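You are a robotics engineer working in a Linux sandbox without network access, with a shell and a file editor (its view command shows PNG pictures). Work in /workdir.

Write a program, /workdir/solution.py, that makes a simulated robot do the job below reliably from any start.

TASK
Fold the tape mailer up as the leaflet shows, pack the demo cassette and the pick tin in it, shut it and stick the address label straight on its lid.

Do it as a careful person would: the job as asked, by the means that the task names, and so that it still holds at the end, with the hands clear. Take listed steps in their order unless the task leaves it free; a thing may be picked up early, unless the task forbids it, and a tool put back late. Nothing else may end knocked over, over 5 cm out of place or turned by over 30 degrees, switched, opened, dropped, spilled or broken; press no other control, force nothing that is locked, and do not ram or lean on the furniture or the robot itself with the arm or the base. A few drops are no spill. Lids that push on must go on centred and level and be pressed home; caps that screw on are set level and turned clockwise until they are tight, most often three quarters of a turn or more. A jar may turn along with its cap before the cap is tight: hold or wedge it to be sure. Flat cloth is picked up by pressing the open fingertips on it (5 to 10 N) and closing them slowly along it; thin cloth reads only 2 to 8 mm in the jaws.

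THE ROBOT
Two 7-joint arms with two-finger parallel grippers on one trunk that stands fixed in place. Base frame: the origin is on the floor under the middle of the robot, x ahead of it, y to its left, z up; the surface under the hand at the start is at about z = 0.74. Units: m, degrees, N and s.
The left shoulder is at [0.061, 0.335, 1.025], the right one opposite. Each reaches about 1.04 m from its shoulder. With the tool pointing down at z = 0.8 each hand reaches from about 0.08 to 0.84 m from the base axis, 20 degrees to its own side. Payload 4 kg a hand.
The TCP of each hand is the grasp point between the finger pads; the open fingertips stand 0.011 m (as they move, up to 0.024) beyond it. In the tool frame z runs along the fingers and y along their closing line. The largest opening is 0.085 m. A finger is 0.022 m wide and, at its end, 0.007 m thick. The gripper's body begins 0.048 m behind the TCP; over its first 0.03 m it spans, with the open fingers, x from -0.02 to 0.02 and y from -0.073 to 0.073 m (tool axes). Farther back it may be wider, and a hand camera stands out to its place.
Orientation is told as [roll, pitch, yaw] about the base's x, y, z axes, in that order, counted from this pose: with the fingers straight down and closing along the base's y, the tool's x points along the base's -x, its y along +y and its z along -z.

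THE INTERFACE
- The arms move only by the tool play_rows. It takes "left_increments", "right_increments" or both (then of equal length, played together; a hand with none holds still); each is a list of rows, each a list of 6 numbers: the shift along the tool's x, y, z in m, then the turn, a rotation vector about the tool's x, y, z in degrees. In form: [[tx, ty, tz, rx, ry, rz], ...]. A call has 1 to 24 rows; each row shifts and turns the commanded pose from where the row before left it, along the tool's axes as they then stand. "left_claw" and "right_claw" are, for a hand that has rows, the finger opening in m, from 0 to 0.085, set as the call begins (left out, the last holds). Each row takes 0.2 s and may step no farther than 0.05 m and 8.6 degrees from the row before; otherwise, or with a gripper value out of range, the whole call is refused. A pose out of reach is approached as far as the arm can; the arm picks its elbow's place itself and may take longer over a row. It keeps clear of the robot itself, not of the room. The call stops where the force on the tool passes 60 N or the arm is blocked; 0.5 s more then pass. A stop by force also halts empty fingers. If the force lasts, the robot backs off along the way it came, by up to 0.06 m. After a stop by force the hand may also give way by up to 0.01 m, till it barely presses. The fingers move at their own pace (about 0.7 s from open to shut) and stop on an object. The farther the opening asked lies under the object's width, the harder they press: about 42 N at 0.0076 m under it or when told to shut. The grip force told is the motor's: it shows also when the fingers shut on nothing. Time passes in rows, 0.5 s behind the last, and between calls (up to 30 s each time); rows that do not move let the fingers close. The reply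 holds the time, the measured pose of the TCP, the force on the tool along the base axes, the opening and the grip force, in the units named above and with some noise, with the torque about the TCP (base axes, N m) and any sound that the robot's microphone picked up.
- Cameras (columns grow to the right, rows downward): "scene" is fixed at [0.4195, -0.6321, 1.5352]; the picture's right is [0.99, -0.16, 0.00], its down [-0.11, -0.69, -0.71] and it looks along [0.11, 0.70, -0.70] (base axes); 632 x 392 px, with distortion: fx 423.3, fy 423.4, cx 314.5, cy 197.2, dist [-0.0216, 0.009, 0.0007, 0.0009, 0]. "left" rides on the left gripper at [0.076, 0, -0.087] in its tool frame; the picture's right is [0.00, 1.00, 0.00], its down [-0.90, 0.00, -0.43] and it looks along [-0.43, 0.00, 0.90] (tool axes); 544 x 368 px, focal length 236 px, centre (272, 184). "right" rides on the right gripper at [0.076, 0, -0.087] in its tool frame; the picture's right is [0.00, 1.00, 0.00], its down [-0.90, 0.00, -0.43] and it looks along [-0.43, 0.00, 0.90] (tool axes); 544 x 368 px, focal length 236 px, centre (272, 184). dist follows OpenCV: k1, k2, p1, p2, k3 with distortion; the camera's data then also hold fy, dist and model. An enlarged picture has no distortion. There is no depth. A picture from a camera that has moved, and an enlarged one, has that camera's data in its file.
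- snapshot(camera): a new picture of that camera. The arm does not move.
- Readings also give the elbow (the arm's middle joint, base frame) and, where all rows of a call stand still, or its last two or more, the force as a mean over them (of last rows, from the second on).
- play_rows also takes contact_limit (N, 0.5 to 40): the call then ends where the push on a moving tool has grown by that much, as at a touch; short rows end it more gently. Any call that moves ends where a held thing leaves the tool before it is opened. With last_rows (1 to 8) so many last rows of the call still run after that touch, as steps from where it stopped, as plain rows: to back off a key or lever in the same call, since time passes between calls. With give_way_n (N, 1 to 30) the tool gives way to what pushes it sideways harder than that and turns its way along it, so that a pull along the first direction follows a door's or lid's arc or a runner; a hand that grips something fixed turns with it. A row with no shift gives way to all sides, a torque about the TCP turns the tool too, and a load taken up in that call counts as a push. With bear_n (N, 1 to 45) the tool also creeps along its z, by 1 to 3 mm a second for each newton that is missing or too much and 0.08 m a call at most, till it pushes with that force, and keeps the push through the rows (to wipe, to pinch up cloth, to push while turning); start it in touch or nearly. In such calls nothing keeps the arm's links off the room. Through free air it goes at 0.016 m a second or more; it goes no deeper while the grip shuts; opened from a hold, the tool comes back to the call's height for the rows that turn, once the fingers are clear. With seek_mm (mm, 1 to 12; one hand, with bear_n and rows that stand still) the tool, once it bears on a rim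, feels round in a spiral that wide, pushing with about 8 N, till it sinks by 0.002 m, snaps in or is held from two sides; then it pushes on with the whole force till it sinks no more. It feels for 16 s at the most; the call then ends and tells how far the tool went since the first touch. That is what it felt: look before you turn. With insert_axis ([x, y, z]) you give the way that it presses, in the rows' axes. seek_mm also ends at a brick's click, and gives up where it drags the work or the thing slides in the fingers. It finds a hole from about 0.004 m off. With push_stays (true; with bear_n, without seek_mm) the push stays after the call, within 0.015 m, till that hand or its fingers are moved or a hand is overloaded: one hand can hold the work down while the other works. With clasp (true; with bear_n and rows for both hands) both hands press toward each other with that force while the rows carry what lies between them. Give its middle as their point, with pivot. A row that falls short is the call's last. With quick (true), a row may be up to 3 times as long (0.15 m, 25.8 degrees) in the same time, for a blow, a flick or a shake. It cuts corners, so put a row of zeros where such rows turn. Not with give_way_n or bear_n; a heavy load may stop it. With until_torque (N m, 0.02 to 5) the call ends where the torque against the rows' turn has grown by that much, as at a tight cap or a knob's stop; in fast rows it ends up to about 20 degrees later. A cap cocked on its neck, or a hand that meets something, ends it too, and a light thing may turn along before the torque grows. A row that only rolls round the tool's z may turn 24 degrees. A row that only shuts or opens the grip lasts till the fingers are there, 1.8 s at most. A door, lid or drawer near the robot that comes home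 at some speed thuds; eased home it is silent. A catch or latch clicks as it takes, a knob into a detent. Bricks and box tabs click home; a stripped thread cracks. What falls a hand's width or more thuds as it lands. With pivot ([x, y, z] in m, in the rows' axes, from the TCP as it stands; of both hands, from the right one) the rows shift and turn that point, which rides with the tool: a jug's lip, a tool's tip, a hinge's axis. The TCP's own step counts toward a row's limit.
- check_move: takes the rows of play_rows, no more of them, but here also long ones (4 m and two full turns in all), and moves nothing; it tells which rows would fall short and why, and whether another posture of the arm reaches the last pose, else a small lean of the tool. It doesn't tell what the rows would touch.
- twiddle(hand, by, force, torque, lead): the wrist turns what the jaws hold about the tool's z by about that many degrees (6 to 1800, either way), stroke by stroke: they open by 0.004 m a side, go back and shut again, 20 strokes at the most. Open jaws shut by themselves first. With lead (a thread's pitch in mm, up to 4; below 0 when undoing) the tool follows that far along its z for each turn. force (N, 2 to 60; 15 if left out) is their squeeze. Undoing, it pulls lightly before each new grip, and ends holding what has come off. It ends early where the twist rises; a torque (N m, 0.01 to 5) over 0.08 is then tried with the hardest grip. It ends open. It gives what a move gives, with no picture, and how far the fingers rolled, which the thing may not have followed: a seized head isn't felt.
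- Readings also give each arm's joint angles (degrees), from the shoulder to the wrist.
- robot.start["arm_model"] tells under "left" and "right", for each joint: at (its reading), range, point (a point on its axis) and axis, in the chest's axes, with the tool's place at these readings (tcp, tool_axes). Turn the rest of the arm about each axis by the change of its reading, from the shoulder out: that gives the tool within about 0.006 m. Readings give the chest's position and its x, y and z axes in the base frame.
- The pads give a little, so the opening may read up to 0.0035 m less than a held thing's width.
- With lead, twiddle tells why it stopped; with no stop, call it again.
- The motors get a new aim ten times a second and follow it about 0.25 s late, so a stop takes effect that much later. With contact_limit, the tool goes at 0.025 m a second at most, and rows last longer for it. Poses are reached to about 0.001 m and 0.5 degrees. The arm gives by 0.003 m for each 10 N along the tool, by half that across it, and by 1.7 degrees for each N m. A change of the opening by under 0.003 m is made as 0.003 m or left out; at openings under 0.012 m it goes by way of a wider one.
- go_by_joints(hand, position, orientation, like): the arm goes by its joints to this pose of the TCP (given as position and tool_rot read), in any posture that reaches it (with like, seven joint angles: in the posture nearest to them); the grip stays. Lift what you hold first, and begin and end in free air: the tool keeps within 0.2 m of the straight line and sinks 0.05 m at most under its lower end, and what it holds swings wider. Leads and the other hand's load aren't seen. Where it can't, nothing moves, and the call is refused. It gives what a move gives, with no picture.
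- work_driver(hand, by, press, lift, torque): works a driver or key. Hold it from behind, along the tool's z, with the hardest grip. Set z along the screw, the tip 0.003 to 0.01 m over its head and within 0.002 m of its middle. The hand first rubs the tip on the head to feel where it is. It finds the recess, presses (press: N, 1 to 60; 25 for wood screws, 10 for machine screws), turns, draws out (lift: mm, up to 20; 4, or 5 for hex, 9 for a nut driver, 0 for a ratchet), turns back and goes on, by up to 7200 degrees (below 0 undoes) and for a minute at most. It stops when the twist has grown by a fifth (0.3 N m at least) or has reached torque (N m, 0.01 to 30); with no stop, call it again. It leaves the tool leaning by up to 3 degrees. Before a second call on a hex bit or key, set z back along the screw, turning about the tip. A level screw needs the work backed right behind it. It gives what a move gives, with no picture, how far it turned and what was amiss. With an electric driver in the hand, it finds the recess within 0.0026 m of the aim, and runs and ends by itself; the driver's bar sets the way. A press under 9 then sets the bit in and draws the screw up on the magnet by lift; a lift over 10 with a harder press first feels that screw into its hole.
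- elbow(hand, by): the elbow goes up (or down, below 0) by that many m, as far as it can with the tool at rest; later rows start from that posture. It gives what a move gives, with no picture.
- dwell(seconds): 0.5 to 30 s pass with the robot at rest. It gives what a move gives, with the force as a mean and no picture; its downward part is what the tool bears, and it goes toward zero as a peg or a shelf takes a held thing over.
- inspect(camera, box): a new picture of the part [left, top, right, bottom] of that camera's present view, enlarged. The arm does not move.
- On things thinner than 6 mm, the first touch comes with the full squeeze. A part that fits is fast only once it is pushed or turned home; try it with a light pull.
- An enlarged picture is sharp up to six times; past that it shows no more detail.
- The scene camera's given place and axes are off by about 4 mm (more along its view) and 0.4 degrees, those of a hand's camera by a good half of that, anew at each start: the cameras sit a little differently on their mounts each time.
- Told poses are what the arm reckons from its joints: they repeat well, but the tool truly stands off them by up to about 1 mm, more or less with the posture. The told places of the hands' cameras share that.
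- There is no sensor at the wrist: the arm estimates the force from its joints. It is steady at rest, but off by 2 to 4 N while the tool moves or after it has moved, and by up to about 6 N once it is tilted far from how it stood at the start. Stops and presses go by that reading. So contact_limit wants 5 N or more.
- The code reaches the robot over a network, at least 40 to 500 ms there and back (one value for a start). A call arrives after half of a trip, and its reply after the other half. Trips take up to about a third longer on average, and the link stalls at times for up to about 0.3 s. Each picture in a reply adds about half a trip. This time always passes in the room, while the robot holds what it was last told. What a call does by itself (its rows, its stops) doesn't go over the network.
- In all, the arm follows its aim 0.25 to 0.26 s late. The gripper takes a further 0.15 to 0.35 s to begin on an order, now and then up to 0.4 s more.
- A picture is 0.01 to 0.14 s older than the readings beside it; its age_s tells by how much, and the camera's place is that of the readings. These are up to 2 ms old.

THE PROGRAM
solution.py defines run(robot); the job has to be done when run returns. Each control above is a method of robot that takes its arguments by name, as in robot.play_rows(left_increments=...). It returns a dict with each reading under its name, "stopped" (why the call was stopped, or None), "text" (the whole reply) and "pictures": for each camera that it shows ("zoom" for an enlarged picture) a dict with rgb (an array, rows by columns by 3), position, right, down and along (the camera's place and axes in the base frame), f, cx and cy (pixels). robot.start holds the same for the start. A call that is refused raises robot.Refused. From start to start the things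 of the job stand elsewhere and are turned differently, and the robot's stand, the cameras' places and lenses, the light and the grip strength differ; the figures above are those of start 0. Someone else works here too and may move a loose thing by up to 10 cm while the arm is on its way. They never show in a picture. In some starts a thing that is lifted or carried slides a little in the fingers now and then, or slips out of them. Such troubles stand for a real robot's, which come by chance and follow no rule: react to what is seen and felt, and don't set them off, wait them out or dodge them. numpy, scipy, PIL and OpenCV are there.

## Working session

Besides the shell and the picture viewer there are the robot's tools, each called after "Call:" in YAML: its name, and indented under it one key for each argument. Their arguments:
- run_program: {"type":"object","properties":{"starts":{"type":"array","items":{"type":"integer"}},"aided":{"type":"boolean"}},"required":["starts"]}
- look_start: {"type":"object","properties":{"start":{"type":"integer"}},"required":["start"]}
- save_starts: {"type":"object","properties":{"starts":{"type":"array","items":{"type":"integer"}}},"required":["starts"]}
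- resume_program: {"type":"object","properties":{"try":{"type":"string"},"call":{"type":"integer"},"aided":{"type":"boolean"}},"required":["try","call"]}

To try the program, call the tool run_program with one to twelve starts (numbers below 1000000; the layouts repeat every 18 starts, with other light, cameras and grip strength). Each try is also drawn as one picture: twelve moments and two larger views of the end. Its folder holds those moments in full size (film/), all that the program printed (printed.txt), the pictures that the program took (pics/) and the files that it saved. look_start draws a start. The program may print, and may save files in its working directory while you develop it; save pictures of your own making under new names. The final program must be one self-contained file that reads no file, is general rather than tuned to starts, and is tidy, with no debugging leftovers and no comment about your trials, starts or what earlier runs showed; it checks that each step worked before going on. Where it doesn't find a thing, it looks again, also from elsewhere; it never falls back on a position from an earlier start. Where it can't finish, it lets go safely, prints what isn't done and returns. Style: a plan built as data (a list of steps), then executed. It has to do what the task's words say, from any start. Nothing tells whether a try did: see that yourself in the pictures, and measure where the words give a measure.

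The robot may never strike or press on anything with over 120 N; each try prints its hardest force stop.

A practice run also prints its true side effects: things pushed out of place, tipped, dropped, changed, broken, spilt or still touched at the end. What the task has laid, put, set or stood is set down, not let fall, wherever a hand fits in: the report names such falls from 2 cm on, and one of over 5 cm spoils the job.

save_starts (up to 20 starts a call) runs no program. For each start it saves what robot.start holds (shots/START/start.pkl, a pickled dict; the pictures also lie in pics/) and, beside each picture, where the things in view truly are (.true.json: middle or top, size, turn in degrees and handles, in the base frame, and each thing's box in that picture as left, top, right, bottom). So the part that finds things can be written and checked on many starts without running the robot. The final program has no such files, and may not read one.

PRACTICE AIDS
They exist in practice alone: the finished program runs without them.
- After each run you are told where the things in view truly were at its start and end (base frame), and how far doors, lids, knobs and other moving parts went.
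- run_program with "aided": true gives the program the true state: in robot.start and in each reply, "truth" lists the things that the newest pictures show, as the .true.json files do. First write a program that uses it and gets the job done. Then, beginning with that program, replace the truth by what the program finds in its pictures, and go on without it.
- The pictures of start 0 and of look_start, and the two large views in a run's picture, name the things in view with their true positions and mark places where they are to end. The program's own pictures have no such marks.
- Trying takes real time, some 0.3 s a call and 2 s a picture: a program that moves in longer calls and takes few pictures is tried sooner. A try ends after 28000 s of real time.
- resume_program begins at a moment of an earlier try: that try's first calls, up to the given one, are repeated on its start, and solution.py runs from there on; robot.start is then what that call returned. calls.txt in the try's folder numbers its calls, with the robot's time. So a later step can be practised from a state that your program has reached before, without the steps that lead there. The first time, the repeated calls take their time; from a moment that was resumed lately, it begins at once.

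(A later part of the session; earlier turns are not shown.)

```bash
cd /workdir/src; wc -l p*.py; cat p6_job.py
```

```text
  264 p1_base.py
  270 p2_vision.py
  283 p3_arms.py
  132 p4_room.py
  449 p5_motions.py
  472 p6_job.py
 1870 total
# ------------------------------------------------------------------------------------------ job

SPOTS = np.arange(50, 131, 8), np.arange(400, 760, 12), np.arange(-240, 300, 12)      # yaws, xs, ys
SLIDE_COST = 0.25


class Job:
    """What is known of the table and the mailer, and the ways to find out more."""

    def __init__(self, robot):
        self.robot, self.arms = robot, Arms(robot)
        self.mounts = {hand: np.zeros(6) for hand in SIDE}
        self.folds = dict.fromkeys(HINGES, 0.0)
        self.tints, self.things, self.ratings, self.views, self.locked_sides = {}, {}, {}, [], set()
        self.mailer = self.room = self.label_grip = None
        self.survey_shifts = itertools.cycle([(0, 0), (40, 70), (0, -40)])

    def view(self, hand):
        pieces = [piece @ pose.axes.T + pose.at for name, pose in zip(SIDE, map(self.arms.measured, SIDE))
                  for piece in hand_pieces(round(self.arms.width(name)))]
        view = View(hand, self.robot.snapshot(camera=hand)['pictures'][hand], self.mounts[hand], pieces)
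        return view.balance(self.tints[hand]) if self.tints else view

    def views_from(self, poses, frame=BASE):
        self.arms.frame = frame
        self.arms.travel(poses)
        self.arms.frame = self.mailer
        return [self.view(hand) for hand in poses]

    def views_of_mailer(self, back):
        yaw = self.mailer.yaw if self.faces_robot() else 90
        return self.views_from({hand: lookout(hand, back) for hand in SIDE}, Frame(*self.mailer.origin, yaw))

    def faces_robot(self):
        return abs(wrap(self.mailer.yaw - 90)) < 45

    def believe(self, values):
        self.mailer, self.folds = unpack(values)
        self.arms.frame = self.mailer

    def spread(self, shift, changed=()):
        return np.array([shift, shift, 0.01, shift / 2] + [10 if hinge in changed else 3 if self.folds[hinge] > 10 else 1.5
                                                           for hinge in HINGES])

    def look(self, hoped=None):
        """Find the mailer and its folds again; hoped tells the folds that may have changed."""
        hoped, self.views, fits = hoped or {}, [], []
        folding = [(4 + HINGES.index(hinge), np.arange(-10, 121, 8) - angle) for hinge, angle in hoped.items()]
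        nudged = [(0, (-6, -4, -2, 2, 4, 6)), (1, (-6, -4, -2, 2, 4, 6)), (3, (-4, -2, 2, 4))]
        bent = [(4 + k, (-12, -8, -4, 4, 8, 12)) for k, hinge in enumerate(HINGES) if self.folds[hinge] > 10]
        moved = [(0, np.arange(-112, 113, 8)), (1, np.arange(-112, 113, 8)), (3, np.arange(-32, 33, 4))]
        for back in (10, 90, -60):
            self.views += self.views_of_mailer(back)
            if hoped and len(self.views) < 4:
                continue
            for options in (folding[:1] + nudged, nudged + bent, 3 * moved + nudged):
                start = cover_card(self.views, pack(self.mailer, {**self.folds, **hoped}), options + folding)
                fits.append(fit_mailer(self.views, start, self.spread(10, hoped)))
                if fits[-1].agreeing > 0.6:
                    return self.believe(fits[-1].values)
        best = max(fits, key=lambda fit: fit.agreeing)
        if best.agreeing < 0.45:
            raise Failed('the mailer was not made out')
        self.believe(best.values)

    def glance(self):
        """See how a holding hand has shifted the mailer, without moving."""
        before = pack(self.mailer, self.folds)
        values, agreeing = fit_mailer([self.view(hand) for hand in SIDE], before, self.spread(3))
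        if agreeing < 0.4 or np.linalg.norm(values[:2] - before[:2]) > 8:
            raise Failed('the mailer is not where it was')
        self.believe(values)

    def locate(self, thing, hand):
        """Look down on a thing where it was last seen, and from higher up if it is not there."""
        (x, y, _), yaw, table = self.things[thing].origin, self.things[thing].yaw, self.mailer.origin[2]
        for height, span in ((195, 125), (300, 250)):
            views = []
            for aside in (-40, 40):
                views += self.views_from({hand: tip_at((x - 50, y + aside, table + height), lean(-20), X)})
            top, contrast = find_thing(views, thing, table, (x, y), span)
            if contrast > thing.contrast:
                self.things[thing] = Frame(*top.origin, yaw + wrap(2 * (top.yaw - yaw)) / 2)
                return self.things[thing]
        raise Failed(f'the {thing.name} was not found')

    def withdraw(self, all_hands=False):
        """Let go, the holding hand last; a hand that the other one blocks tries again after it."""
        arms = self.arms
        blocked = []
        for hand in sorted(SIDE, key=lambda hand: hand in arms.pressing):
            if hand in arms.pressing or hand in arms.gripping or (all_hands and arms.aim[hand].at[2] < TABLE_HEIGHT + 215):
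                try:
                    arms.let_go(hand)
                except Failed:
                    blocked.append(hand)
        for hand in blocked:
            (arms.untwist if arms.is_twisted(hand) else arms.let_go)(hand)

    def play(self, motions):
        self.arms.frame = self.mailer
        for motion in motions:
            if motion is GLANCE:
                self.glance()
            else:
                motion(self.arms, self.folds)

    def cost(self, rehearsal):
        (x, y, _), yaw = self.mailer.origin, self.mailer.yaw
        return self.room.costs(rehearsal, [yaw], [x], [y]).item()

    def easiest(self, ways):
        """Of several lists of motions, the one that keeps farthest from every limit where the mailer lies."""
        if len(ways) == 1:
            return ways[0]
        start = {hand: self.mailer.local(pose) for hand, pose in self.arms.aim.items()}
        alone = {motion: self.cost(Rehearsal([motion], self.folds, start)) for motion in filter(callable, set().union(*ways))}
        costs = np.array([sum(alone.get(motion, 0) for motion in way) for way in ways])
        tried = set()
        while (best := int(np.argmin(costs))) not in tried:
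            tried.add(best)
            together = Rehearsal(ways[best], self.folds, start)
            costs[best] += dread(together.apart() - 8, 8) + dread(together.abreast(self.mailer) - 100, 40)
        return ways[best]

    def rehearse(self, steps):
        """Rate every spot on the table for each of these steps."""
        folds = dict(self.folds)
        for step in steps:
            rehearsals = [Rehearsal(way, folds, {hand: lookout(hand) for hand in SIDE}) for way in step.ways]
            costs = np.min([self.room.costs(rehearsal, *SPOTS) for rehearsal in rehearsals], axis=0)
            self.ratings[step] = rehearsals, costs + ((SPOTS[0] - 90) / 120)[:, None, None] ** 2
            folds.update({hinge: hoped for hinge, (hoped, _) in step.result.items()})

    def make_room(self, step):
        """Slide the mailer to the best spot for this step and those that follow, if that is worth it."""
        steps = PLAN[PLAN.index(step):]
        self.rehearse(steps[:1] if self.ratings else steps)
        ahead, here, elsewhere = 0, 0, 0
        for later in reversed(steps):
            rehearsals, costs = self.ratings[later]
            ahead = costs + np.minimum(ahead, elsewhere)
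            here = min(map(self.cost, rehearsals)) + min(here, elsewhere)
            elsewhere = ahead.min() + SLIDE_COST if later.slide else np.inf
        if here > elsewhere or not self.faces_robot():
            yaw, x, y = (grid[k] for grid, k in zip(SPOTS, np.unravel_index(np.argmin(ahead), ahead.shape)))
            self.slide(Frame(x, y, self.room.table, yaw))

    def slide(self, goal):
        """Draw the mailer over the table by a wall, with a new grip where the arm's reach ends."""
        arms = self.arms
        for _ in range(4):
            grips = [side_wall_grip(hand) for hand in SIDE if hand in self.locked_sides] or front_wall_grips(self.folds)
            held = grips[0].way_in[-1]
            cloud = underside(np.vstack([mailer_rims(BASE, self.folds)[0], hand_cloud(0) @ held.axes.T + held.at]), 14)
            path = self.room.route(self.mailer, goal, cloud, held.at)

            def in_reach(grip):
                margins = np.minimum.accumulate([ease(grip.hand, frame.pose(grip.way_in[-1])) for frame in path])
                return np.sum(margins > 0), min(margins[-1], 60) - 200 * grip.way_in[-1].axes[2, 2]

            grip = max(grips, key=in_reach)
            path, idle = path[:max(in_reach(grip)[0], 2)], OTHER[grip.hand]
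            aside = SIDE[idle] * (max(SIDE[idle] * frame.origin[1] for frame in path) + 300)
            arms.frame = BASE
            arms.go(idle, tip_at((430, aside, self.room.table + 240), Z, X), step=45)
            arms.frame = self.mailer
            if self.locked_sides:
                seat_side(arms, self.folds, grip.hand)
            take(arms, grip)
            arms.frame = BASE
            arms.go(grip.hand, *[frame.pose(grip.way_in[-1].shifted(Z * 0.6)) for frame in path[1:]], step=22)
            self.believe(pack(path[-1], self.folds))
            arms.go(grip.hand, *[grip.way_in[-1]] * 3, *grip.way_in[-2::-1], gap=grip.gap, step=40)
            self.look()
            if np.linalg.norm(self.mailer.origin - goal.origin) < 12 and abs(wrap(self.mailer.yaw - goal.yaw)) < 8:
                return
        raise Failed('the mailer could not be slid into place')


# ---------------------------------------------------------------------------------------- steps
# A step has a name, an attempt at it, and a check that looks whether it is done.

class Survey:
    name = 'find the things on the table'

    def attempt(self, job):
        joints = {hand: job.arms.joints(hand)[6] for hand in SIDE}
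        wound = {hand: -SIDE[hand] * np.sign(joint) * (abs(joint) > 90) for hand, joint in joints.items()}
        views, (ahead, apart) = [], next(job.survey_shifts)
        for x, y, azimuth, leaning in ((400, 230, 172, 0), (430, 200, 90, 0), (440, 170, 0, 0), (600, 330, 0, -25)):
            views += job.views_from({hand: tip_at((x + ahead, (y + apart) * s, TABLE_HEIGHT + 320), lean(leaning), level(wound[hand] * azimuth))
                                     for hand, s in SIDE.items()})
        job.tints = {hand: table_tint([view for view in views if view.hand == hand]) for hand in SIDE}
        views = [view.balance(job.tints[view.hand]) for view in views]
        job.mailer = find_flat(views, looks_like_card, [panel.outline for panel in PANELS.values()], [TABLE_HEIGHT],
                               ((330, 820), (-350, 400)), 5, range(0, 360, 4))[0]
        views += job.views_of_mailer(10)
        values, agreeing = fit_mailer(views, pack(job.mailer, job.folds), np.array([20, 20, 3, 10] + [0.3] * len(HINGES)), job.mounts)
        if agreeing < 0.6:
            raise Failed('the flat mailer was not found')
        job.believe(values)

        def find(thing, near, span):
            top, contrast = find_thing(views, thing, job.mailer.origin[2], near, span)
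            job.things[thing] = top
            if contrast < thing.contrast:
                top = job.locate(thing, 'left' if top.origin[1] > 0 else 'right')
                views.extend(job.views_of_mailer(10))
            return top

        tin = find(TIN, (560, 0), (260, 600))
        cassette = find(CASSETTE, tin.origin, 170)
        label = job.things[LABEL] = facing_feeder(views, find(LABEL, (500, -300), 280))
        job.room = Room(views, job.mailer, [(tin, TIN.size), (cassette, (121, 17)), (label, LABEL.size),
                                            (Frame(*label.points(Y * 55), label.yaw), (120, 118))])

    def done(self, job):
        return job.room is not None


def facing_feeder(views, label):
    """The label's frame, turned so that the dark feeder lies toward its y."""
    patch = block((-30, 0, 30), (45, 65, 85), [0])

    def shade(frame):
        return np.median(np.concatenate([sample(view.pale, pixels)[sample(view.seen, pixels) > 0.9] for view in views
                                         for pixels in [view.project(frame.points(patch))]] + [[1]]))

    return min((Frame(*label.origin, label.yaw + half) for half in (0, 180)), key=shade)


class Fold:
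    """ways: lists of motions, of which the easiest is played. result: for each hinge, the angle hoped
    for and the least that will do. slide: whether the mailer can be slid to a better spot first."""

    def __init__(self, name, ways, result, slide=True):
        self.name, self.ways, self.result, self.slide = name, ways, result, slide

    def attempt(self, job):
        if self.slide:
            job.make_room(self)
        job.play(job.easiest(self.ways))

    def done(self, job):
        job.look({hinge: hoped for hinge, (hoped, _) in self.result.items()})
        return all(job.folds[hinge] >= least for hinge, (_, least) in self.result.items())


class RollSide(Fold):
    """A side is fast once its tab has clicked into the base. A click between two calls goes unheard,
    so a side that still stands after it was pressed a second time counts too."""

    def __init__(self, hand, ways):
        self.hand, self.hinges = hand, [f'{hand} {part}' for part in ('outer wall', 'wall top', 'inner wall')]
        super().__init__(f'roll the {hand} side over its ears', ways, dict(zip(self.hinges, ((90, 82), (89, 0), (91, 0)))))

    def attempt(self, job):
        job.arms.clicked = False
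        super().attempt(job)

    def done(self, job):
        outer = self.hinges[0]
        stood = job.folds[outer] > 82
        if not job.arms.clicked:
            job.look(dict(zip(self.hinges, (52, 41, 68))))
        if (job.arms.clicked or job.folds[outer] > 82) and super().done(job) and (job.arms.clicked or stood):
            job.locked_sides.add(self.hand)
        return self.hand in job.locked_sides


def shows(job, looks, size, frame):
    """The share of a level patch that looks so in the newest pictures."""
    patch = frame.points(block(*(np.linspace(-half, half, 9) for half in np.divide(size, 2)), [0]))
    return (sum(sample((looks(view) > 0) * view.seen, view.project(patch)).sum() for view in job.views)
            / max(sum(sample(view.seen, view.project(patch)).sum() for view in job.views), 1))


class Pack:
    """Take a thing from above, carry it low and lay it in the tray."""

    hand, slide, result = 'left', True, {}

    def attempt(self, job):
        arms = job.arms
        job.make_room(self)
        hindered = None
        for _ in range(5):
            top = job.locate(self.thing, self.hand)
            grasp, width = max(self.grasps(top), key=lambda option: min(ease(self.hand, option[0]), 80)
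                               - option[1] / 2 - 60 * (option[1] == hindered))
            arms.frame = BASE
            high, opening = grasp.shifted(Z * (job.room.table + 205 - grasp.at[2])), min(85, width + 33)
            arms.go(self.hand, high, *[grasp.shifted(Z * 45)] * 2, gap=opening, step=40)
            if self.is_at(job.view(self.hand), top):
                arms.go(self.hand, grasp, step=15)
                try:
                    arms.pinch(self.hand, width - 4, width + 3)
                    break
                except Failed:
                    hindered = width
                    arms.jaws(self.hand, opening)
            arms.go(self.hand, grasp.shifted(Z * 45), high)
        else:
            raise Failed(f'the {self.thing.name} could not be gripped')
        arms.go(self.hand, *[grasp.shifted(Z * rise) for rise in (8, 20, 50, 80)])
        arms.expect_width(self.hand, width - 4, width + 3)
        try:
            job.play(job.easiest(self.ways))
        except Failed:
            if self.hand in arms.gripping and arms.width(self.hand) > 10:
                arms.go(self.hand, arms.here(self.hand).shifted(Z * (high.at[2] - arms.aim[self.hand].at[2])))
                arms.frame = BASE
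                arms.go(self.hand, high, grasp.shifted(Z * 20))
                arms.go(self.hand, grasp, step=8)
            raise

    def done(self, job):
        job.look()
        return self.is_inside(job)


class PackCassette(Pack):
    name, thing = 'pack the cassette', CASSETTE
    ways = [[partial(lay_cassette, hand='left', camera=camera)] for camera in (-X, X)]

    def grasps(self, top):
        return [(top.pose(tip_at(-13 * Z, Z, camera, 17)), 17) for camera in (X, -X)]

    def is_at(self, view, top):
        return outlined(view, CASSETTE.size, top) > 0.87

    def is_inside(self, job):
        return shows(job, lambda view: -view.card, (70, 40), Frame(*job.mailer.points((0, 8, 20)), job.mailer.yaw)) > 0.4


class PackTin(Pack):
    name, thing = 'pack the pick tin', TIN
    ways = [[partial(lay_tin, hand='left')]]

    def grasps(self, top):
        return [(top.pose(tip_at(-12 * Z, tilted(level(azimuth), 12), level(azimuth), width)), width)
                for azimuth, width in ((0, 40), (90, 58), (180, 40), (270, 58))]

    def is_at(self, view, top):
        now, contrast = fit_top([view], looks_orange, TIN.size, top, 0.3)
        return contrast > 0.3 and np.linalg.norm(now.origin - top.origin) < 7

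    def is_inside(self, job):
        return shows(job, looks_orange, (40, 40), Frame(*job.mailer.points((0, 2, 38)), job.mailer.yaw)) > 0.3


class StickLabel:
    name, hand, slide, result = 'stick the label on', 'right', False, {}
    ways = [[partial(lay_label, hand='right', grip=label_grip(-8)), partial(press_label, hand='left')]]

    def attempt(self, job):
        if not (job.label_grip and self.measure(job)):
            feeder = job.arms.frame = job.locate(LABEL, self.hand)
            job.label_grip = max(map(label_grip, (-8, -20, -32)), key=lambda grip: min(ease(self.hand, feeder.pose(grip)), 130))
            peel_label(job.arms, self.hand, job.label_grip)
            if not self.measure(job):
                raise Failed('the label is not in the fingers')
        job.play([partial(lay_label, hand=self.hand, grip=job.label_grip), partial(press_label, hand=OTHER[self.hand])])

    def measure(self, job):
        """Hold the label over the lid and see from straight above how it lies in the fingers."""
        held = LABEL_PLACE.pose(job.label_grip).shifted(Z * 75)
        job.arms.frame = job.mailer
        job.arms.go(self.hand, held, gap=0)
        view, = job.views_from({OTHER[self.hand]: tip_at((30, 66, 210), Z, FRONT)}, job.mailer)
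        job.arms.go(OTHER[self.hand], lookout(OTHER[self.hand]))
        label = plain_top(view, LABEL.size, self.place(job, 72))
        if label:
            job.label_grip = Frame(*label.origin[:2], self.place(job, 75).origin[2], label.yaw).local(job.mailer.pose(held))
        return label

    def place(self, job, rise=0):
        return Frame(*job.mailer.points(LABEL_PLACE.origin + Z * rise), job.mailer.yaw + LABEL_PLACE.yaw)

    def done(self, job):
        job.look()
        label, contrast = fit_top(job.views, lambda view: -view.card, LABEL.size, self.place(job), 1)
        return contrast > 0.4 and abs(wrap(label.yaw - self.place(job).yaw)) < 5


# ----------------------------------------------------------------------------------------- plan

def front_wall_ways(motion, behind, force):
    """The blank lies at any angle, so either hand may work on any part of the wall, and the other may lean any way behind it."""
    ways = []
    for hand in SIDE:
        holds = {x: [partial(hold_down, hand=OTHER[hand], spot=(x, behind), up=tilted(level(azimuth), 40),
                             camera=level(azimuth + turned), force=force)
                     for azimuth in range(15, 166, 25) for turned in (90, 0, -90)] for x in (-45, 0, 45)}
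        for x, camera in itertools.product((-62, -24, 24, 62), (X, -X)):
            work = [partial(hover, hand=hand, flap=front_flap(x, camera)), GLANCE, partial(motion, hand=hand, flap=front_flap(x, camera))]
            ways += [[hold] + work for spot in holds if abs(spot - x) < 30 for hold in holds[spot]]
    return ways


def lifting_the_back(hand):
    s = SIDE[hand]
    return [partial(hold_down, hand=OTHER[hand], spot=(-24 * s, 168), up=lean(-40 * s, -12), force=28),
            partial(hover, hand=hand, flap=tuck_flap(hand)), GLANCE, partial(lift_back_wall, hand=hand)]


def creasing_the_back(hand):
    return [partial(hold_side, hand=OTHER[hand]), partial(crease_back_wall, hand=hand)]


def side_steps(hand, hold):
    ears = [hold, GLANCE] + [partial(fold_ear, hand=hand, wall=wall) for wall in ('front', 'back')]
    roll = [hold, GLANCE] + [partial(motion, hand=hand) for motion in (square_walls, roll_side, click_side)]
    return [Fold(f'turn the {hand} ears in', [ears], {f'{hand} {wall} ear': (81, 60) for wall in ('front', 'back')}),
            RollSide(hand, [roll])]


def wing_step(hand):
    motions = [partial(hold_side_wall, hand=OTHER[hand]), GLANCE, partial(fold_wing, hand=hand)]
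    return Fold(f'turn the {hand} wing in', [motions], {f'{hand} wing': (86, 67)})


HOLD_CORNER = [partial(hold_corner, hand='left'), GLANCE]

PLAN = [
    Survey(),
    Fold('lift the front wall', front_wall_ways(pry_front_wall, 0, 30), {'front': (42, 28)}, slide=False),
    Fold('stand the front wall up', front_wall_ways(crease_front_wall, 34, 20), {'front': (86, 82)}, slide=False),
    Fold('lift the back wall', list(map(lifting_the_back, SIDE)), {'back': (38, 18), 'tuck': (55, -20), 'lid': (3, -20)}),
    Fold('stand the back wall up', list(map(creasing_the_back, SIDE)), {'back': (86, 80), 'tuck': (25, -20), 'lid': (0, -20)}),
    *side_steps('left', partial(hold_down, hand='right', spot=(-20, -8), up=lean(-38, -10))),
    *side_steps('right', partial(hold_side_wall, hand='left', forward=24)),
    PackCassette(),
    PackTin(),
    wing_step('left'),
    wing_step('right'),
    Fold('bend the tuck flap', [[partial(seat_side, hand='left'), *HOLD_CORNER, partial(fold_tuck, hand='right')]], {'tuck': (66, 55)}),
    Fold('shut the lid', [HOLD_CORNER + [partial(motion, hand='right') for motion in (close_lid, press_lid, seat_side)]],
         {'lid': (90, 80), 'tuck': (88, 0)}),
    StickLabel(),
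]
ATTEMPTS = 3


def carry_out(job, step):
    for _ in range(ATTEMPTS):
        try:
            for hand in SIDE:
                job.arms.turn_shoulder_forward(hand)
            step.attempt(job)
            job.withdraw()
        except Failed as trouble:
            print(f'{step.name}: {trouble}')
            job.withdraw(all_hands=True)
        if step.done(job):
            return
    raise Failed(f'it did not work in {ATTEMPTS} attempts')


def run(robot):
    job = Job(robot)
    for k, step in enumerate(PLAN):
        try:
            carry_out(job, step)
        except (Failed, robot.Refused) as trouble:
            with contextlib.suppress(Failed, robot.Refused):
                job.withdraw(all_hands=True)
            print(f'Gave up ({trouble}). Not done:', '; '.join(left.name for left in PLAN[k:]))
            return
    sprung = [hinge for hinge in ('lid', 'left outer wall', 'right outer wall') if job.folds[hinge] < 78]
    print(f'Not done, for it sprang open again: {", ".join(sprung)}' if sprung else 'The mailer is folded, packed, shut and labelled.')
```

```bash
cd /workdir; grep -n "STEP" runs/114_start240/log.txt; awk '/STEP 10/,0' runs/114_start240/log.txt | head -70 | cut -c1-260; ls runs/114_start240/pics | sed -n 1,400p | tr '\n' ' ' | cut -c1-3000
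```

```text
1:STEP 0 find the things on the table call 0 t=0/0
7:STEP 1 lift the front wall call 15 t=16/37
15:STEP 2 stand the front wall up call 37 t=54/124
20:STEP 3 lift the back wall call 55 t=87/196
33:STEP 4 stand the back wall up call 94 t=163/396
37:STEP 5 turn the left ears in call 109 t=196/476
45:STEP 6 roll the left side over its ears call 138 t=260/609
67:STEP 7 turn the right ears in call 186 t=338/827
79:STEP 8 roll the right side over its ears call 227 t=408/1002
109:STEP 9 pack the cassette call 293 t=508/1288
121:STEP 10 pack the pick tin call 324 t=557/1410
STEP 10 pack the pick tin call 324 t=557/1410
  find#27 pick tin 0.77 [510.  365.5 769.6] 83 
  top#28 0.88 [3.  0.2 0. ] -0.0
   width left 40.0
   width left 40.0
  play c333 cost 0.05
   TEXT 334 stopped in row 5 (left hand): the held thing left the tool; the commanded pose is now the measured one
   width left 0.0
PRINT pack the pick tin: the left jaws read 0.0 mm
  look#29 c340 q0.80 (497 47 98)  front=88/? back=90/?
  shows 0.00
  find#30 pick tin 0.13 [527.2 395.  769.6] 81 
  find#31 pick tin 0.42 [722.1 555.9 769.6] 2 
  top#32 0.17 [ 8.6 -6.8 -0.1] -0.4
  find#33 pick tin 0.25 [731.1 564.4 769.5] 3 
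  find#34 pick tin 0.37 [731.  565.  769.5] 0 
  top#35 0.04 [-0.8 -1.1 -0. ] 4.2
  find#36 pick tin 0.27 [731.8 565.5 769.5] 1 
  find#37 pick tin 0.36 [731.7 564.6 769.6] 0 
  top#38 0.01 [-0.3  0.1  0. ] 0.1
  find#39 pick tin 0.25 [731.9 565.6 769.5] 1 
  find#40 pick tin 0.39 [731.9 565.  769.6] -0 
  top#41 0.03 [-0.9 -0.9 -0. ] 2.1
  find#42 pick tin 0.26 [731.8 565.4 769.5] 1 
  find#43 pick tin 0.38 [732.  564.9 769.6] 1 
  top#44 0.03 [ 1.3 -0.5 -0. ] 0.5
PRINT pack the pick tin: the pick tin could not be gripped
  look#45 c400 q0.82 (497 48 98)  front=88/? back=90/?
  shows 0.00
  find#46 pick tin 0.24 [732.1 564.8 769.5] 0 
  find#47 pick tin 0.39 [731.9 565.2 769.6] 0 
  top#48 0.04 [-1.2 -1.5 -0. ] 5.2
  find#49 pick tin 0.27 [732.  564.8 769.5] 2 
  find#50 pick tin 0.37 [732.2 565.  769.6] 0 
  top#51 0.04 [-1.2 -1.1 -0. ] 2.4
  find#52 pick tin 0.26 [732.2 565.5 769.6] -3 
  find#53 pick tin 0.36 [731.6 565.4 769.6] -0 
  top#54 0.04 [-1.  -1.8  0. ] 5.1
  find#55 pick tin 0.26 [732.3 565.2 769.5] 1 
  find#56 pick tin 0.39 [731.7 565.  769.6] 0 
  top#57 0.04 [-1.  -1.2 -0. ] 2.6
  find#58 pick tin 0.25 [731.8 565.1 769.5] 3 
  find#59 pick tin 0.38 [731.6 564.9 769.6] 1 
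  top#60 0.03 [-0.5 -1.4  0. ] 4.0
PRINT pack the pick tin: the pick tin could not be gripped
  look#61 c460 q0.83 (497 48 98)  front=87/? back=90/?
  shows 0.00
PRINT Gave up (it did not work in 3 attempts). Not done: pack the pick tin; turn the left wing in; turn the right wing in; bend the tuck flap; shut the lid; stick the label on
END call 460 real 1804
000_left.json 000_left.png 000_right.json 000_right.png 000_scene.json 000_scene.png 002_left.json 002_left.png 003_right.json 003_right.png 006_left.json 006_left.png 007_right.json 007_right.png 009_left.json 009_left.png 010_right.json 010_right.png 013_left.json 013_left.png 014_right.json 014_right.png 016_left.json 016_left.png 017_right.json 017_right.png 024_left.json 024_left.png 025_right.json 025_right.png 040_left.json 040_left.png 041_right.json 041_right.png 044_left.json 044_left.png 045_right.json 045_right.png 052_left.json 052_left.png 053_right.json 053_right.png 064_left.json 064_left.png 065_right.json 065_right.png 067_left.json 067_left.png 068_right.json 068_right.png 080_left.json 080_left.png 081_right.json 081_right.png 087_left.json 087_left.png 089_right.json 089_right.png 113_left.json 113_left.png 114_right.json 114_right.png 116_left.json 116_left.png 117_right.json 117_right.png 131_left.json 131_left.png 132_right.json 132_right.png 134_left.json 134_left.png 135_right.json 135_right.png 144_left.json 144_left.png 145_right.json 145_right.png 149_left.json 149_left.png 150_right.json 150_right.png 164_left.json 164_left.png 165_right.json 165_right.png 167_left.json 167_left.png 168_right.json 168_right.png 173_left.json 173_left.png 174_right.json 174_right.png 217_left.json 217_left.png 218_right.json 218_right.png 220_left.json 220_left.png 221_right.json 221_right.png 234_left.json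 234_left.png 235_right.json 235_right.png 246_left.json 246_left.png 247_right.json 247_right.png 261_left.json 261_left.png 262_right.json 262_right.png 264_left.json 264_left.png 265_right.json 265_right.png 278_left.json 278_left.png 279_right.json 279_right.png 289_left.json 289_left.png 290_right.json 290_right.png 331_left.json 331_left.png 332_right.json 332_right.png 334_left.json 334_left.png 335_right.json 335_right.png 348_left.json 348_left.png 349_right.json 349_right.png 351_left.json 351_left.png 353_left.json 353_left.png 355_left.json 355_left.png 367_left.json 367_left.png 368_right.json 368_right.png 370_left.json 370_left.png 372_left.json 372_left.png 374_left.json 374_left.png 384_left.json 384_left.png 385_right.json 385_right.png 387_left.json 387_left.png 389_left.json 389_left.png 391_left.json 391_left.png 393_left.json 393_left.png 395_left.json 395_left.png 398_left.json 398_left.png 401_left.json 401_left.png 403_left.json 403_left.png 405_left.json 405_left.png 407_left.json 407_left.png 410_left.json 410_left.png 412_left.json 412_left.png 414_left.json 414_left.png 416_left.json 416_left.png 418_left.json 418_left.png 421_left.json 421_left.png 424_left.json 424_left.png 426_left.json 426_left.png 428_left.json 428_left.png 430_left.json 430_left.png 433_left.json 433_left.png 435_left.json 435_left.png 437_left.json 437_left.png 439_left.json 439_left.png 441_left.json 441_left.png 447_left.json 447_left.png 448_right.json 448_right.png 450_left.json 450_left.png 452_left.json 452_left.png 454_left
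```

```bash
cd /workdir/src; cat p2_vision.py; cat p3_arms.py
```

```text
# --------------------------------------------------------------------------------------- vision

def sample(image, pixels):
    """The image's values at pixels (column, row); 0 outside it."""
    flat = pixels.reshape(-1, 2)
    values = ndimage.map_coordinates(image, [flat[:, 1], flat[:, 0]], order=1, mode='constant', output=np.float32)
    return values.reshape(pixels.shape[:-1])


def table_tint(views):
    """The table's colour (logs of red and green over blue): the bluest large part of its middle."""
    xs, ys = np.arange(450, 720, 5), np.arange(-300, 300, 5)
    colours = np.stack([from_above(views, [view.colours[k] * view.seen for view in views], xs, ys, TABLE_HEIGHT)
                        for k in range(3)], axis=-1).reshape(-1, 3)
    logs = np.log(colours[colours.min(axis=1) > 70])
    tints = logs[:, :2] - logs[:, 2:]
    low, high = np.percentile(tints[:, 0], [10, 35])
    return np.median(tints[(tints[:, 0] >= low) & (tints[:, 0] <= high)], axis=0)


class View:
    """One picture of a hand's camera. mount is that camera's shift and turn on its seat."""

    def __init__(self, hand, picture, mount, hidden_by):
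        self.hand, self.mount = hand, mount
        self.centre = np.array(picture['position']) * 1000
        self.axes = np.array([picture['right'], picture['down'], picture['along']])
        self.focal, self.middle = picture['f'], np.array([picture['cx'], picture['cy']]) - 0.5
        self.size = picture['rgb'].shape[:2]
        self.colours = np.moveaxis(cv2.GaussianBlur(picture['rgb'].astype(np.float32), (0, 0), 0.6) + 2, 2, 0)
        robot = ndimage.binary_dilation(self.silhouette(hidden_by), iterations=4)
        self.seen = (~robot & (self.colours.max(axis=0) > 32)).astype(np.float32)

    def balance(self, tint):
        """Tell the colours against the table's."""
        red, green, blue = self.colours / np.exp([*tint, 0]).astype(np.float32)[:, None, None]
        self.warm = np.log(red / blue) / 0.6           # 0 on the table, 1 on card and wood
        self.orange = np.log(red / green) / 0.27       # 1 on card and wood, 2 on the tin
        greyish = (np.abs(self.warm) < 0.2) & (self.seen > 0)
        usual = min(np.percentile(blue[greyish], 60), 205) if greyish.any() else 160
        self.pale = blue / usual                       # 1 on the table, over 1.2 on white paper
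        self.excess = (red - blue) / usual             # 0 on the table, whatever its shade
        self.card = np.clip((self.warm - 0.55) / 0.2, -1, 1) * self.seen
        return self

    def in_camera(self, points, mount=None):
        mount = self.mount if mount is None else mount
        local = (points - self.centre) @ self.axes.T - mount[:3]
        return local + np.cross(local, np.radians(mount[3:]))

    def project(self, points, mount=None):
        local = self.in_camera(points, mount)
        return self.middle + self.focal * local[..., :2] / np.maximum(local[..., 2:], 5)

    def silhouette(self, pieces, scale=1):
        mask = np.zeros([int(n * scale) for n in self.size], np.uint8)
        for piece in pieces:
            piece = piece[self.in_camera(piece)[:, 2] > 15]
            if len(piece) > 2:
                pixels = ((self.project(piece) + 0.5) * scale - 0.5) * 8
                cv2.fillConvexPoly(mask, cv2.convexHull(np.round(pixels).astype(np.int32)), 1, shift=3)
        return mask


def looks_like_card(view):
    return view.card


def looks_like_table(view):
    grey = (np.abs(view.warm) < 0.2) & (np.abs(view.orange) < 0.45) & (view.pale > 0.6) & (view.pale < 1.28)
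    return ndimage.binary_opening(grey & (view.seen > 0), iterations=2).astype(np.float32)


def looks_orange(view):
    """More orange than card or wood, but not plain red. Where red is washed out: warmer than the wood round about."""
    washed = np.clip((view.colours[0] - 235) / 20, 0, 1)
    wood = view.warm[(washed > 0.5) & (view.warm > 0.25)]
    about = cv2.GaussianBlur(np.maximum(view.warm, np.median(wood) if wood.size else 1), (0, 0),
                             30 * view.focal / (view.centre[2] - TABLE_HEIGHT))
    orange, warmer = np.clip([(view.orange - 1.3) / 0.2, (view.warm - about - 0.08) / 0.1], -1, 1)
    return np.clip((view.warm - 0.65 * view.orange) / 0.08, -1, orange + washed * (warmer - orange)) * view.seen


def looks_pale(view):
    return np.clip((view.pale - 1.12) / 0.08, -1, 1) * view.seen


def from_above(views, images, xs, ys, z):
    """Each view's image laid on the level grid xs by ys at height z."""
    grid = np.stack(np.meshgrid(xs, ys, [z], indexing='ij'), axis=-1)[:, :, 0]
    return np.array([sample(image, view.project(grid)) for view, image in zip(views, images)])


def mean_from_above(views, looks, xs, ys, z):
    """How each cell of a level grid looks, over the views that see it, and how many do."""
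    seen = from_above(views, [view.seen for view in views], xs, ys, z).sum(axis=0)
    return from_above(views, [looks(view) for view in views], xs, ys, z).sum(axis=0) / np.maximum(seen, 1), seen


def find_flat(views, looks, outlines, heights, area, cell, yaws):
    """The best place for a flat shape that looks so while its surroundings do not: (frame, contrast)."""
    radius = int(max(np.linalg.norm(outline, axis=1).max() for outline in outlines) / cell) + 5
    xs, ys = (np.arange(low - radius * cell, high + (radius + 1) * cell, cell) for low, high in area)
    templates = []
    for yaw in yaws:
        inside = np.zeros((2 * radius + 1,) * 2, np.uint8)
        for outline in outlines:
            corners = outline @ Frame(0, 0, 0, yaw).axes[:2, :2].T / cell + radius
            cv2.fillConvexPoly(inside, np.round(corners[:, ::-1] * 8).astype(np.int32), 1, shift=3)
        ring = ndimage.binary_dilation(inside, iterations=4) & (inside == 0)
        templates.append((inside / inside.sum() - ring / ring.sum()).astype(np.float32) / 2)
    best = (None, -np.inf)
    for z in heights:
        evidence, seen = mean_from_above(views, looks, xs, ys, z)
        evidence[seen < 0.9] = -1
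        for yaw, template in zip(yaws, templates):
            _, contrast, _, (j, i) = cv2.minMaxLoc(cv2.matchTemplate(evidence, template, cv2.TM_CCORR))
            if contrast > best[1]:
                best = (Frame(xs[i + radius], ys[j + radius], z, yaw), contrast)
    return best


def fit_top(views, looks, size, frame, slack=3.0):
    """Settle a rectangle of this size on the edges of what looks so: (frame, contrast)."""
    images = [cv2.GaussianBlur(looks(view), (0, 0), 0.8) for view in views]
    points, ways = along_outline(rectangle(*size), 2.5)
    out = ways[:, ::-1] * (1, -1)
    bands = np.pad([points + out * d for d in (-3.5, -1.5, 1.5, 3.5)], ((0, 0), (0, 0), (0, 1)))

    def contrast(values):
        world = Frame(*values).points(bands)
        steps = [sample(image, view.project(world)) for view, image in zip(views, images)]
        seen = sum(sample(view.seen, view.project(world)).mean() for view in views)
        return sum(step[:2].mean() - step[2:].mean() for step in steps) / (2 * max(seen, 0.7))

    start = np.array([*frame.origin, frame.yaw])
    found = optimize.minimize(lambda v: 0.01 * ((v[2] - start[2]) / slack) ** 2 - contrast(v), start, method='Nelder-Mead',
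                              options={'initial_simplex': start + np.vstack([np.zeros(4), 3 * np.eye(4)]), 'xatol': 0.1})
    return Frame(*found.x), contrast(found.x)


def plain_top(view, size, frame):
    """Where a top of any one colour lies that is expected at about this frame; None if none is there."""
    rim = np.pad(along_outline(rectangle(*np.subtract(size, 4)), 4)[0], ((0, 0), (0, 1)))
    unlike = np.linalg.norm([channel - np.median(sample(channel, view.project(frame.points(rim * 0.9))))
                             for channel in np.log(view.colours)], axis=0)
    alike = (np.clip((0.24 - unlike) / 0.1, -1, 1) * view.seen).astype(np.float32)
    top, contrast = fit_top([view], lambda _: alike, size, frame, 0.3)
    return top if contrast > 0.3 and sample(alike, view.project(top.points(rim))).mean() > 0.4 else None


def outlined(view, size, frame):
    """The share of a rectangle's outline along which the picture shows an edge, in light or shade."""
    points, ways = along_outline(rectangle(*size), 3)
    inner, outer = (view.project(frame.points(np.pad(points + ways[:, ::-1] * (d, -d), ((0, 0), (0, 1))))) for d in (-2, 3))
    return np.mean(np.linalg.norm([sample(logs, inner) - sample(logs, outer) for logs in np.log(view.colours)], axis=0) > 0.12)


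Thing = namedtuple('Thing', 'name looks size height contrast')
TIN = Thing('pick tin', looks_orange, (58, 40), 18, 0.35)
CASSETTE = Thing('cassette', looks_pale, (97, 17), 70, 0.28)       # it is known by the white part of its spine
LABEL = Thing('address label', looks_pale, (80, 56), 76, 0.38)     # on its feeder
BOARD = 11


def find_thing(views, thing, table, near, span):
    """The frame of a thing's top, on the table or on the wooden board: (frame, contrast)."""
    area = np.column_stack([np.subtract(near[:2], span), np.add(near[:2], span)])
    heights = table + thing.height + np.array([0] if thing is LABEL else [0, BOARD])
    top = find_flat(views, thing.looks, [rectangle(*thing.size)], heights, area, 3, range(0, 180, 6))[0]
    if thing is not LABEL:
        ring = np.pad(along_outline(rectangle(*np.add(thing.size, 22)), 4)[0], ((0, 0), (0, 1)), constant_values=-thing.height)
        wooden = sum(sample(view.seen * (view.warm > 0.5), view.project(top.points(ring))).sum() for view in views)
        bare = sum(sample(looks_like_table(view), view.project(top.points(ring))).sum() for view in views)
        top.origin[2] = heights[int(wooden > bare)]
    return fit_top(views, thing.looks, thing.size, top, 3 if thing is LABEL else 0.3)


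def unpack(values):
    return Frame(*values[:4]), dict(zip(HINGES, values[4:]))


def pack(frame, folds):
    return np.array([*frame.origin, frame.yaw, *(folds[name] for name in HINGES)], float)


def cover_card(views, values, options):
    """Try each option (a place in values, changes to it) and keep what covers most card and least else."""
    images = [cv2.resize(view.card, None, fx=0.5, fy=0.5, interpolation=cv2.INTER_AREA) for view in views]

    def cover(trial):
        pieces = mailer_pieces(*unpack(trial))
        return sum(image[view.silhouette(pieces, 0.5) > 0].sum() for view, image in zip(views, images))

    for place, changes in options:
        trials = values + np.outer([0, *changes], np.arange(len(values)) == place)
        values = max(trials, key=lambda trial: cover(trial) - 0.3 * abs(trial - values)[place] - 20 * (trial != values)[place])
    return values


def match_edges(view, values, window):
    """Pair the model's outline with the card's edges: (rim points, their faces, normals, edge pixels, tried)."""
    frame, folds = unpack(values)
    points, ways, normals = mailer_rims(frame, folds)
    pixels = view.project(points)
    across = (view.project(points + ways) - pixels)[:, ::-1] * (1, -1)
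    across /= np.linalg.norm(across, axis=1, keepdims=True) + 1e-9
    mask = view.silhouette(mailer_pieces(frame, folds), 4)

    def covered(at):
        return sample(mask, (at + 0.5) * 4 - 0.5) > 0.5

    across *= np.where(covered(pixels + 3.5 * across), -1, 1)[:, None]
    faces = np.sign(np.sum((view.project(points + normals) - pixels) * across, axis=1)) * CARD / 2
    pixels = view.project(points + normals * faces[:, None])
    outer = ~covered(pixels + 0.5 * across) & ~covered(pixels + 4 * across) & covered(pixels - 3.5 * across)
    outer &= (sample(view.seen, pixels + 3 * across) > 0.9) & (sample(view.seen, pixels - 3 * across) > 0.9)
    chosen = np.flatnonzero(outer)
    offsets = np.arange(-window - 3, window + 3.1, 0.5)
    lines = pixels[chosen, None] + offsets[:, None] * across[chosen, None]
    warm, excess, seen = (sample(image, lines) for image in (view.warm, view.excess, view.seen))
    inside, outside = warm[:, :-12], warm[:, 12:]
    edge = (inside > 0.7) & (outside < 0.4) & (warm[:, 6:-6] >= 0.5) & (warm[:, 7:-5] < 0.5)
    edge &= (seen[:, :-12] > 0.9) & (seen[:, 12:] > 0.9)
    nearest = np.argmin(np.where(edge, np.abs(offsets[6:-6]), np.inf), axis=1)
    rows = np.flatnonzero(edge.any(axis=1))
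    span = nearest[rows, None] + np.arange(13)
    ramp = excess[rows[:, None], span]
    ramp = np.clip((ramp - ramp[:, -1:]) / np.maximum(ramp[:, :1] - ramp[:, -1:], 0.02), 0, 1)
    found = offsets[span[:, 0]] + 0.5 * (ramp.sum(axis=1) - 0.5)
    chosen, tried = chosen[rows], len(chosen)
    return chosen, faces[chosen], across[chosen], pixels[chosen] + found[:, None] * across[chosen], tried


Fit = namedtuple('Fit', 'values agreeing')


def fit_mailer(views, values, spread, mounts=None):
    """Fit the model to the card's edges. Each value is held near its start by its spread; with
    mounts, the cameras' seats are fitted too. Gives the values and the share of edges that agree."""
    n, hands = len(values), list(mounts or ())
    start = np.concatenate([values] + [np.zeros(6) for _ in hands] + [np.zeros(len(views))])
    spread = np.concatenate([spread] + [[2.5] * 3 + [0.3] * 3 for _ in hands] + [np.full(len(views), 0.15)])
    now = start.copy()

    def misfit(trial, matches):
        points, _, normals = mailer_rims(*unpack(trial[:n]))
        parts = []
        for view, swell, (chosen, faces, across, edges, _) in zip(views, trial[-len(views):], matches):
            mount = trial[n + 6 * hands.index(view.hand):][:6] if hands else None
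            pixels = view.project(points[chosen] + normals[chosen] * faces[:, None], mount)
            parts.append(np.sum((pixels - edges) * across, axis=1) + swell)
        return np.concatenate(parts)

    for window in (12, 8, 5, 3, 3):
        matches = [match_edges(view, now[:n], window) for view in views]
        errors = misfit(now, matches)
        slopes = np.column_stack([misfit(now + step, matches) - errors for step in np.eye(len(now)) * 0.05]) / 0.05
        change = np.zeros(len(now))
        for _ in range(6):
            weights = 0.3 / (1 + ((errors + slopes @ change) / (window / 4)) ** 2) ** 2
            normal = slopes.T @ (slopes * weights[:, None]) + np.diag(spread ** -2.0)
            change = -np.linalg.solve(normal, slopes.T @ (weights * errors) + (now - start) / spread ** 2)
        now += change
        for k, hand in enumerate(hands):
            mounts[hand][:] = now[n + 6 * k:][:6]
    agreeing = int(np.sum(np.abs(misfit(now, matches)) < 1.2))
    return Fit(now[:n], agreeing / max(sum(match[-1] for match in matches), 1))


# ----------------------------------------------------------------------------------------- arms

def swing(a, b):
    return Rotation.from_matrix(a.axes.T @ b.axes).as_rotvec()


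def between(a, b, count):
    shares = np.arange(1, count + 1)[:, None] / count
    turns = Rotation.from_rotvec(shares * swing(a, b)).as_matrix()
    return [Pose(at, a.axes @ part) for at, part in zip(a.at + shares * (b.at - a.at), turns)]


def within_reach(hand, pose):
    """The pose, shifted level toward the shoulder or away from it if the arm cannot reach it."""
    arm = pose.backed(WRIST).at - SHOULDER[hand]
    outward = np.hypot(*arm[:2])
    limits = np.sqrt(np.maximum(np.square(REACH) - arm[2] ** 2, 0))
    return pose.shifted(arm * (1, 1, 0) * (np.clip(outward, *limits) / outward - 1))


class Hands:
    """Both hands, moved along poses that are given in `frame`."""

    def __init__(self, frame, aim):
        self.frame, self.aim = frame, dict(aim)
        self.gap = dict.fromkeys(SIDE, 0)
        self.pressing, self.gripping, self.clicked = {}, set(), False

    def rows(self, paths, step, degrees):
        """The paths cut into rows; the hands reach their poses together, and a shorter path waits at its end."""
        rows = {hand: [self.aim[hand]] for hand in paths}
        for k in range(max(map(len, paths.values()))):
            legs = {hand: (rows[hand][-1], path[min(k, len(path) - 1)]) for hand, path in paths.items()}
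            needed = max(max(np.linalg.norm(b.at - a.at) / step, np.degrees(np.linalg.norm(swing(a, b))) / degrees)
                         for a, b in legs.values())
            for hand, leg in legs.items():
                rows[hand] += between(*leg, max(1, int(np.ceil(needed - 1e-6))))
        return {hand: poses[1:] for hand, poses in rows.items()}

    def move(self, paths, gaps=None, step=30):
        gaps = gaps or {}
        self.gap.update(gaps)
        self.gripping -= set(gaps)
        for hand in paths:
            self.pressing.pop(hand, None)
        self.follow({hand: [self.frame.pose(pose) for pose in path] for hand, path in paths.items()}, gaps, step)

    def go(self, hand, *path, gap=None, step=30):
        self.move({hand: path}, None if gap is None else {hand: gap}, step)

    def here(self, hand):
        return self.frame.local(self.aim[hand])

    def jaws(self, hand, gap):
        self.go(hand, self.here(hand), gap=gap)

    def pinch(self, hand, thinnest, thickest):
        self.jaws(hand, 0)
        self.gripping.add(hand)
        self.expect_width(hand, thinnest, thickest)

    def press(self, hand, pose, depth, creep=0.0, step=8):
        """Aim under a surface and stay there. A pressing tip creeps away from the shoulder, so aim short."""
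        relaxed, target = self.aim[hand], self.frame.pose(pose)
        inward = unit((SHOULDER[hand] - target.at) * (1, 1, 0))
        pressed = target.shifted((inward * creep - Z) * depth)
        self.follow({hand: [pressed]}, {}, step)
        self.pressing[hand] = (relaxed, pressed)

    def hold(self, hand, pose, force):
        """Press with about this force, so that no push is left along the surface."""
        free = self.force(hand)
        self.press(hand, pose, force / 1.4, creep=0.4)
        relaxed, pressed = self.pressing[hand]
        excess = self.force(hand) - free - Z * force
        inward = unit((SHOULDER[hand] - pressed.at) * (1, 1, 0))
        pressed = pressed.shifted(np.clip(0.6 * excess - 0.24 * excess[2] * inward, -7, 7))
        self.follow({hand: [pressed]}, {}, 8)
        self.pressing[hand] = (relaxed, pressed)

    def bear(self, hand, pose, depth):
        """Aim under a pose, and tell how far the hand sinks below it."""
        self.go(hand, *[pose.shifted(Z * -depth)] * 2, step=10)
        return depth - self.give(hand)[2]

    def relax(self, hand):
        if hand in self.pressing:
            self.follow({hand: [self.pressing.pop(hand)[0]]}, {}, 12)

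    def let_go(self, hand, back=60):
        """Take the load off, open if the jaws hold something, and back away along the fingers."""
        self.relax(hand)
        if hand in self.gripping or self.gap[hand]:
            self.jaws(hand, min(85, round(self.width(hand)) + 22))
        self.go(hand, self.here(hand).backed(back), self.here(hand).backed(back, 30), step=40)


class Arms(Hands):
    """The real hands."""

    def __init__(self, robot):
        self.robot, self.reading = robot, robot.start
        super().__init__(BASE, {hand: self.measured(hand) for hand in SIDE})

    def measured(self, hand):
        axes = Rotation.from_euler('xyz', self.reading[f'{hand}_tool_rot'], degrees=True).as_matrix() * (-1, 1, -1)
        return Pose(np.array(self.reading[f'{hand}_position']) * 1000, axes)

    def width(self, hand):
        return self.reading[f'{hand}_finger_gap'] * 1000

    def force(self, hand):
        return np.array(self.reading[f'{hand}_force'])

    def give(self, hand):
        """How far the hand is held off its aim."""
        return (self.measured(hand).at - self.aim[hand].at) @ self.frame.axes

    def is_loaded(self, hand):
        return np.linalg.norm(self.give(hand)) > 2.1

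    def expect_width(self, hand, thinnest, thickest):
        if not thinnest <= self.width(hand) <= thickest:
            raise Failed(f'the {hand} jaws read {self.width(hand):.1f} mm')

    def take_stock(self, hands=SIDE):
        self.aim.update({hand: self.measured(hand) for hand in hands})

    def note(self, reply):
        self.reading = reply
        self.clicked |= 'click' in reply['text']
        return reply

    def wait(self, seconds):
        self.note(self.robot.dwell(seconds=seconds))

    def raise_elbow(self, hand):
        """An elbow that hangs inward is in the other arm's way."""
        ahead, elbow = self.aim[hand].backed(WRIST).at - SHOULDER[hand], np.array(self.reading[f'{hand}_elbow']) * 1000
        if (elbow - SHOULDER[hand]) @ unit(np.cross(ahead, Z)) * SIDE[hand] > 30:
            self.note(self.robot.elbow(hand=hand, by=0.15))

    def joints(self, hand):
        return self.reading[f'{hand}_joint angles']

    def rise(self, hand):
        self.follow({hand: [self.aim[hand].shifted(Z * (TABLE_HEIGHT + 320 - self.aim[hand].at[2]))]}, {}, 45)

    def take_posture(self, hand, pose, joints):
        angles = Rotation.from_matrix(pose.axes * (-1, 1, -1)).as_euler('xyz', degrees=True)
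        with contextlib.suppress(self.robot.Refused):
            self.note(self.robot.go_by_joints(hand=hand, position=(pose.at / 1000).tolist(), orientation=angles.tolist(), like=joints))
            self.take_stock([hand])

    def turn_shoulder_forward(self, hand):
        """An arm can stand the same way with its first joint turned half round, where it soon meets its stop."""
        if abs(self.joints(hand)[0]) > 100:
            self.rise(hand)
            first, second, third, *rest = self.joints(hand)
            self.take_posture(hand, self.measured(hand), [wrap(first + 180), -second, wrap(third + 180), *rest])

    def is_twisted(self, hand):
        """So can a wrist that has passed through straight."""
        return self.joints(hand)[5] < -20

    def untwist(self, hand):
        """Turn the wrist back high over the table, where it is nearly straight and the hand swings little."""
        straight = tip_at((680, 335 * SIDE[hand], TABLE_HEIGHT + 330), lean(-40), X)
        with contextlib.suppress(Failed):
            self.rise(hand)
        if self.aim[hand].at[2] < TABLE_HEIGHT + 200:
            raise Failed(f'the {hand} wrist is at its stop')
        with contextlib.suppress(Failed):
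            self.follow({hand: [straight]}, {}, 45)
        self.take_posture(hand, straight, [0, 15, 0, 95, 0, 30, 0])

    def travel(self, poses):
        """Take the empty hands to these poses in free air, with their wrists the right way round."""
        go = partial(self.move, {hand: [pose, pose] for hand, pose in poses.items()}, dict.fromkeys(poses, 0), 45)
        try:
            go()
        except Failed:
            if not any(map(self.is_twisted, poses)):
                raise
        for hand in (twisted := list(filter(self.is_twisted, poses))):
            self.untwist(hand)
        if twisted:
            go()
        self.take_stock(poses)

    def follow(self, paths, gaps, step):
        rows = self.rows({hand: [within_reach(hand, pose) for pose in path] for hand, path in paths.items()}, step, 8.4)
        for first in range(0, len(next(iter(rows.values()))), 24):
            order = {f'{hand}_claw': gap / 1000 for hand, gap in gaps.items()}
            for hand, poses in rows.items():
                poses = [self.aim[hand]] + poses[first:first + 24]
                order[f'{hand}_increments'] = [[*((b.at - a.at) @ a.axes / 1000).tolist(), *np.degrees(swing(a, b)).tolist()]
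                                               for a, b in zip(poses, poses[1:])]
                self.aim[hand] = poses[-1]
            reply = self.note(self.robot.play_rows(**order))
            stopped = reply['stopped'] or ''.join(re.findall('out of reach.*', reply['text'])[:1])
            if stopped:
                played = first + self.recover(stopped)
                rest = {hand: poses[played:] for hand, poses in rows.items() if poses[played:]}
                return self.follow(rest, gaps, min(1.3 * step, 48)) if rest else None

    def recover(self, stopped):
        """Take up the hold again after a harmless stop, and tell how many rows are behind."""
        self.take_stock()
        short = re.search(r'short by ([\d.]+) m and ([\d.]+) degrees', stopped)
        if 'held thing' not in stopped and not (short and float(short[1]) < 0.02 and float(short[2]) < 8):
            raise Failed(stopped)
        for hand, (_, pressed) in self.pressing.items():
            if np.linalg.norm(self.force(hand)) > 12:
                self.aim[hand] = pressed
            self.follow({hand: [pressed]}, {}, 8)
        return int(re.search(r'row (\d+)', stopped)[1]) - (not short)


class Rehearsal(Hands):
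    """Hands that only note where some motions take them, in the mailer's frame."""

    def __init__(self, motions, folds, aim):
        super().__init__(BASE, aim)
        self.moments, self.poses = [], []
        for motion in filter(callable, motions):
            motion(self, folds)
        self.card = underside(mailer_rims(BASE, folds)[0], 12)
        self.swept = underside(np.vstack([hand_cloud(gap) @ pose.axes.T + pose.at for pose, gap in self.poses]))

    def width(self, hand):
        return self.gap[hand]

    def give(self, hand):
        return np.zeros(3)

    force = give

    def is_loaded(self, hand):
        return True

    def expect_width(self, hand, thinnest, thickest):
        self.gap[hand] = round((thinnest + thickest) / 2)

    def wait(self, seconds):
        pass

    raise_elbow = wait

    def press(self, hand, pose, *_, **__):
        super().press(hand, pose, 0)

    hold = press

    def bear(self, hand, pose, depth):
        return super().bear(hand, pose, 0)

    def follow(self, paths, gaps, step):
        rows = self.rows(paths, 35, 20)
        for poses in zip(*rows.values()):
            for hand, pose in zip(rows, poses):
                self.aim[hand] = pose
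                self.poses.append((pose, self.gap[hand]))
            self.moments.append({hand: (self.aim[hand], self.gap[hand]) for hand in SIDE})

    def wrists(self, hand):
        """The wrist's places and the camera's directions."""
        poses = [moment[hand][0] for moment in self.moments]
        return np.array([pose.backed(WRIST).at for pose in poses]), np.array([pose.axes[:, 0] for pose in poses])

    def abreast(self, mailer):
        """How far the left wrist stays to the left of the right one."""
        return ((self.wrists('left')[0] - self.wrists('right')[0]) @ mailer.axes[1]).min()

    def apart(self):
        """The least distance between the hands, as far as it is small."""
        least = 60
        for (left, left_gap), (right, right_gap) in (moment.values() for moment in self.moments):
            cloud = (hand_cloud(right_gap) @ right.axes.T + right.at - left.at) @ left.axes
            least = min(least, hand_tree(left_gap).query(cloud, distance_upper_bound=least)[0].min())
        return least
```

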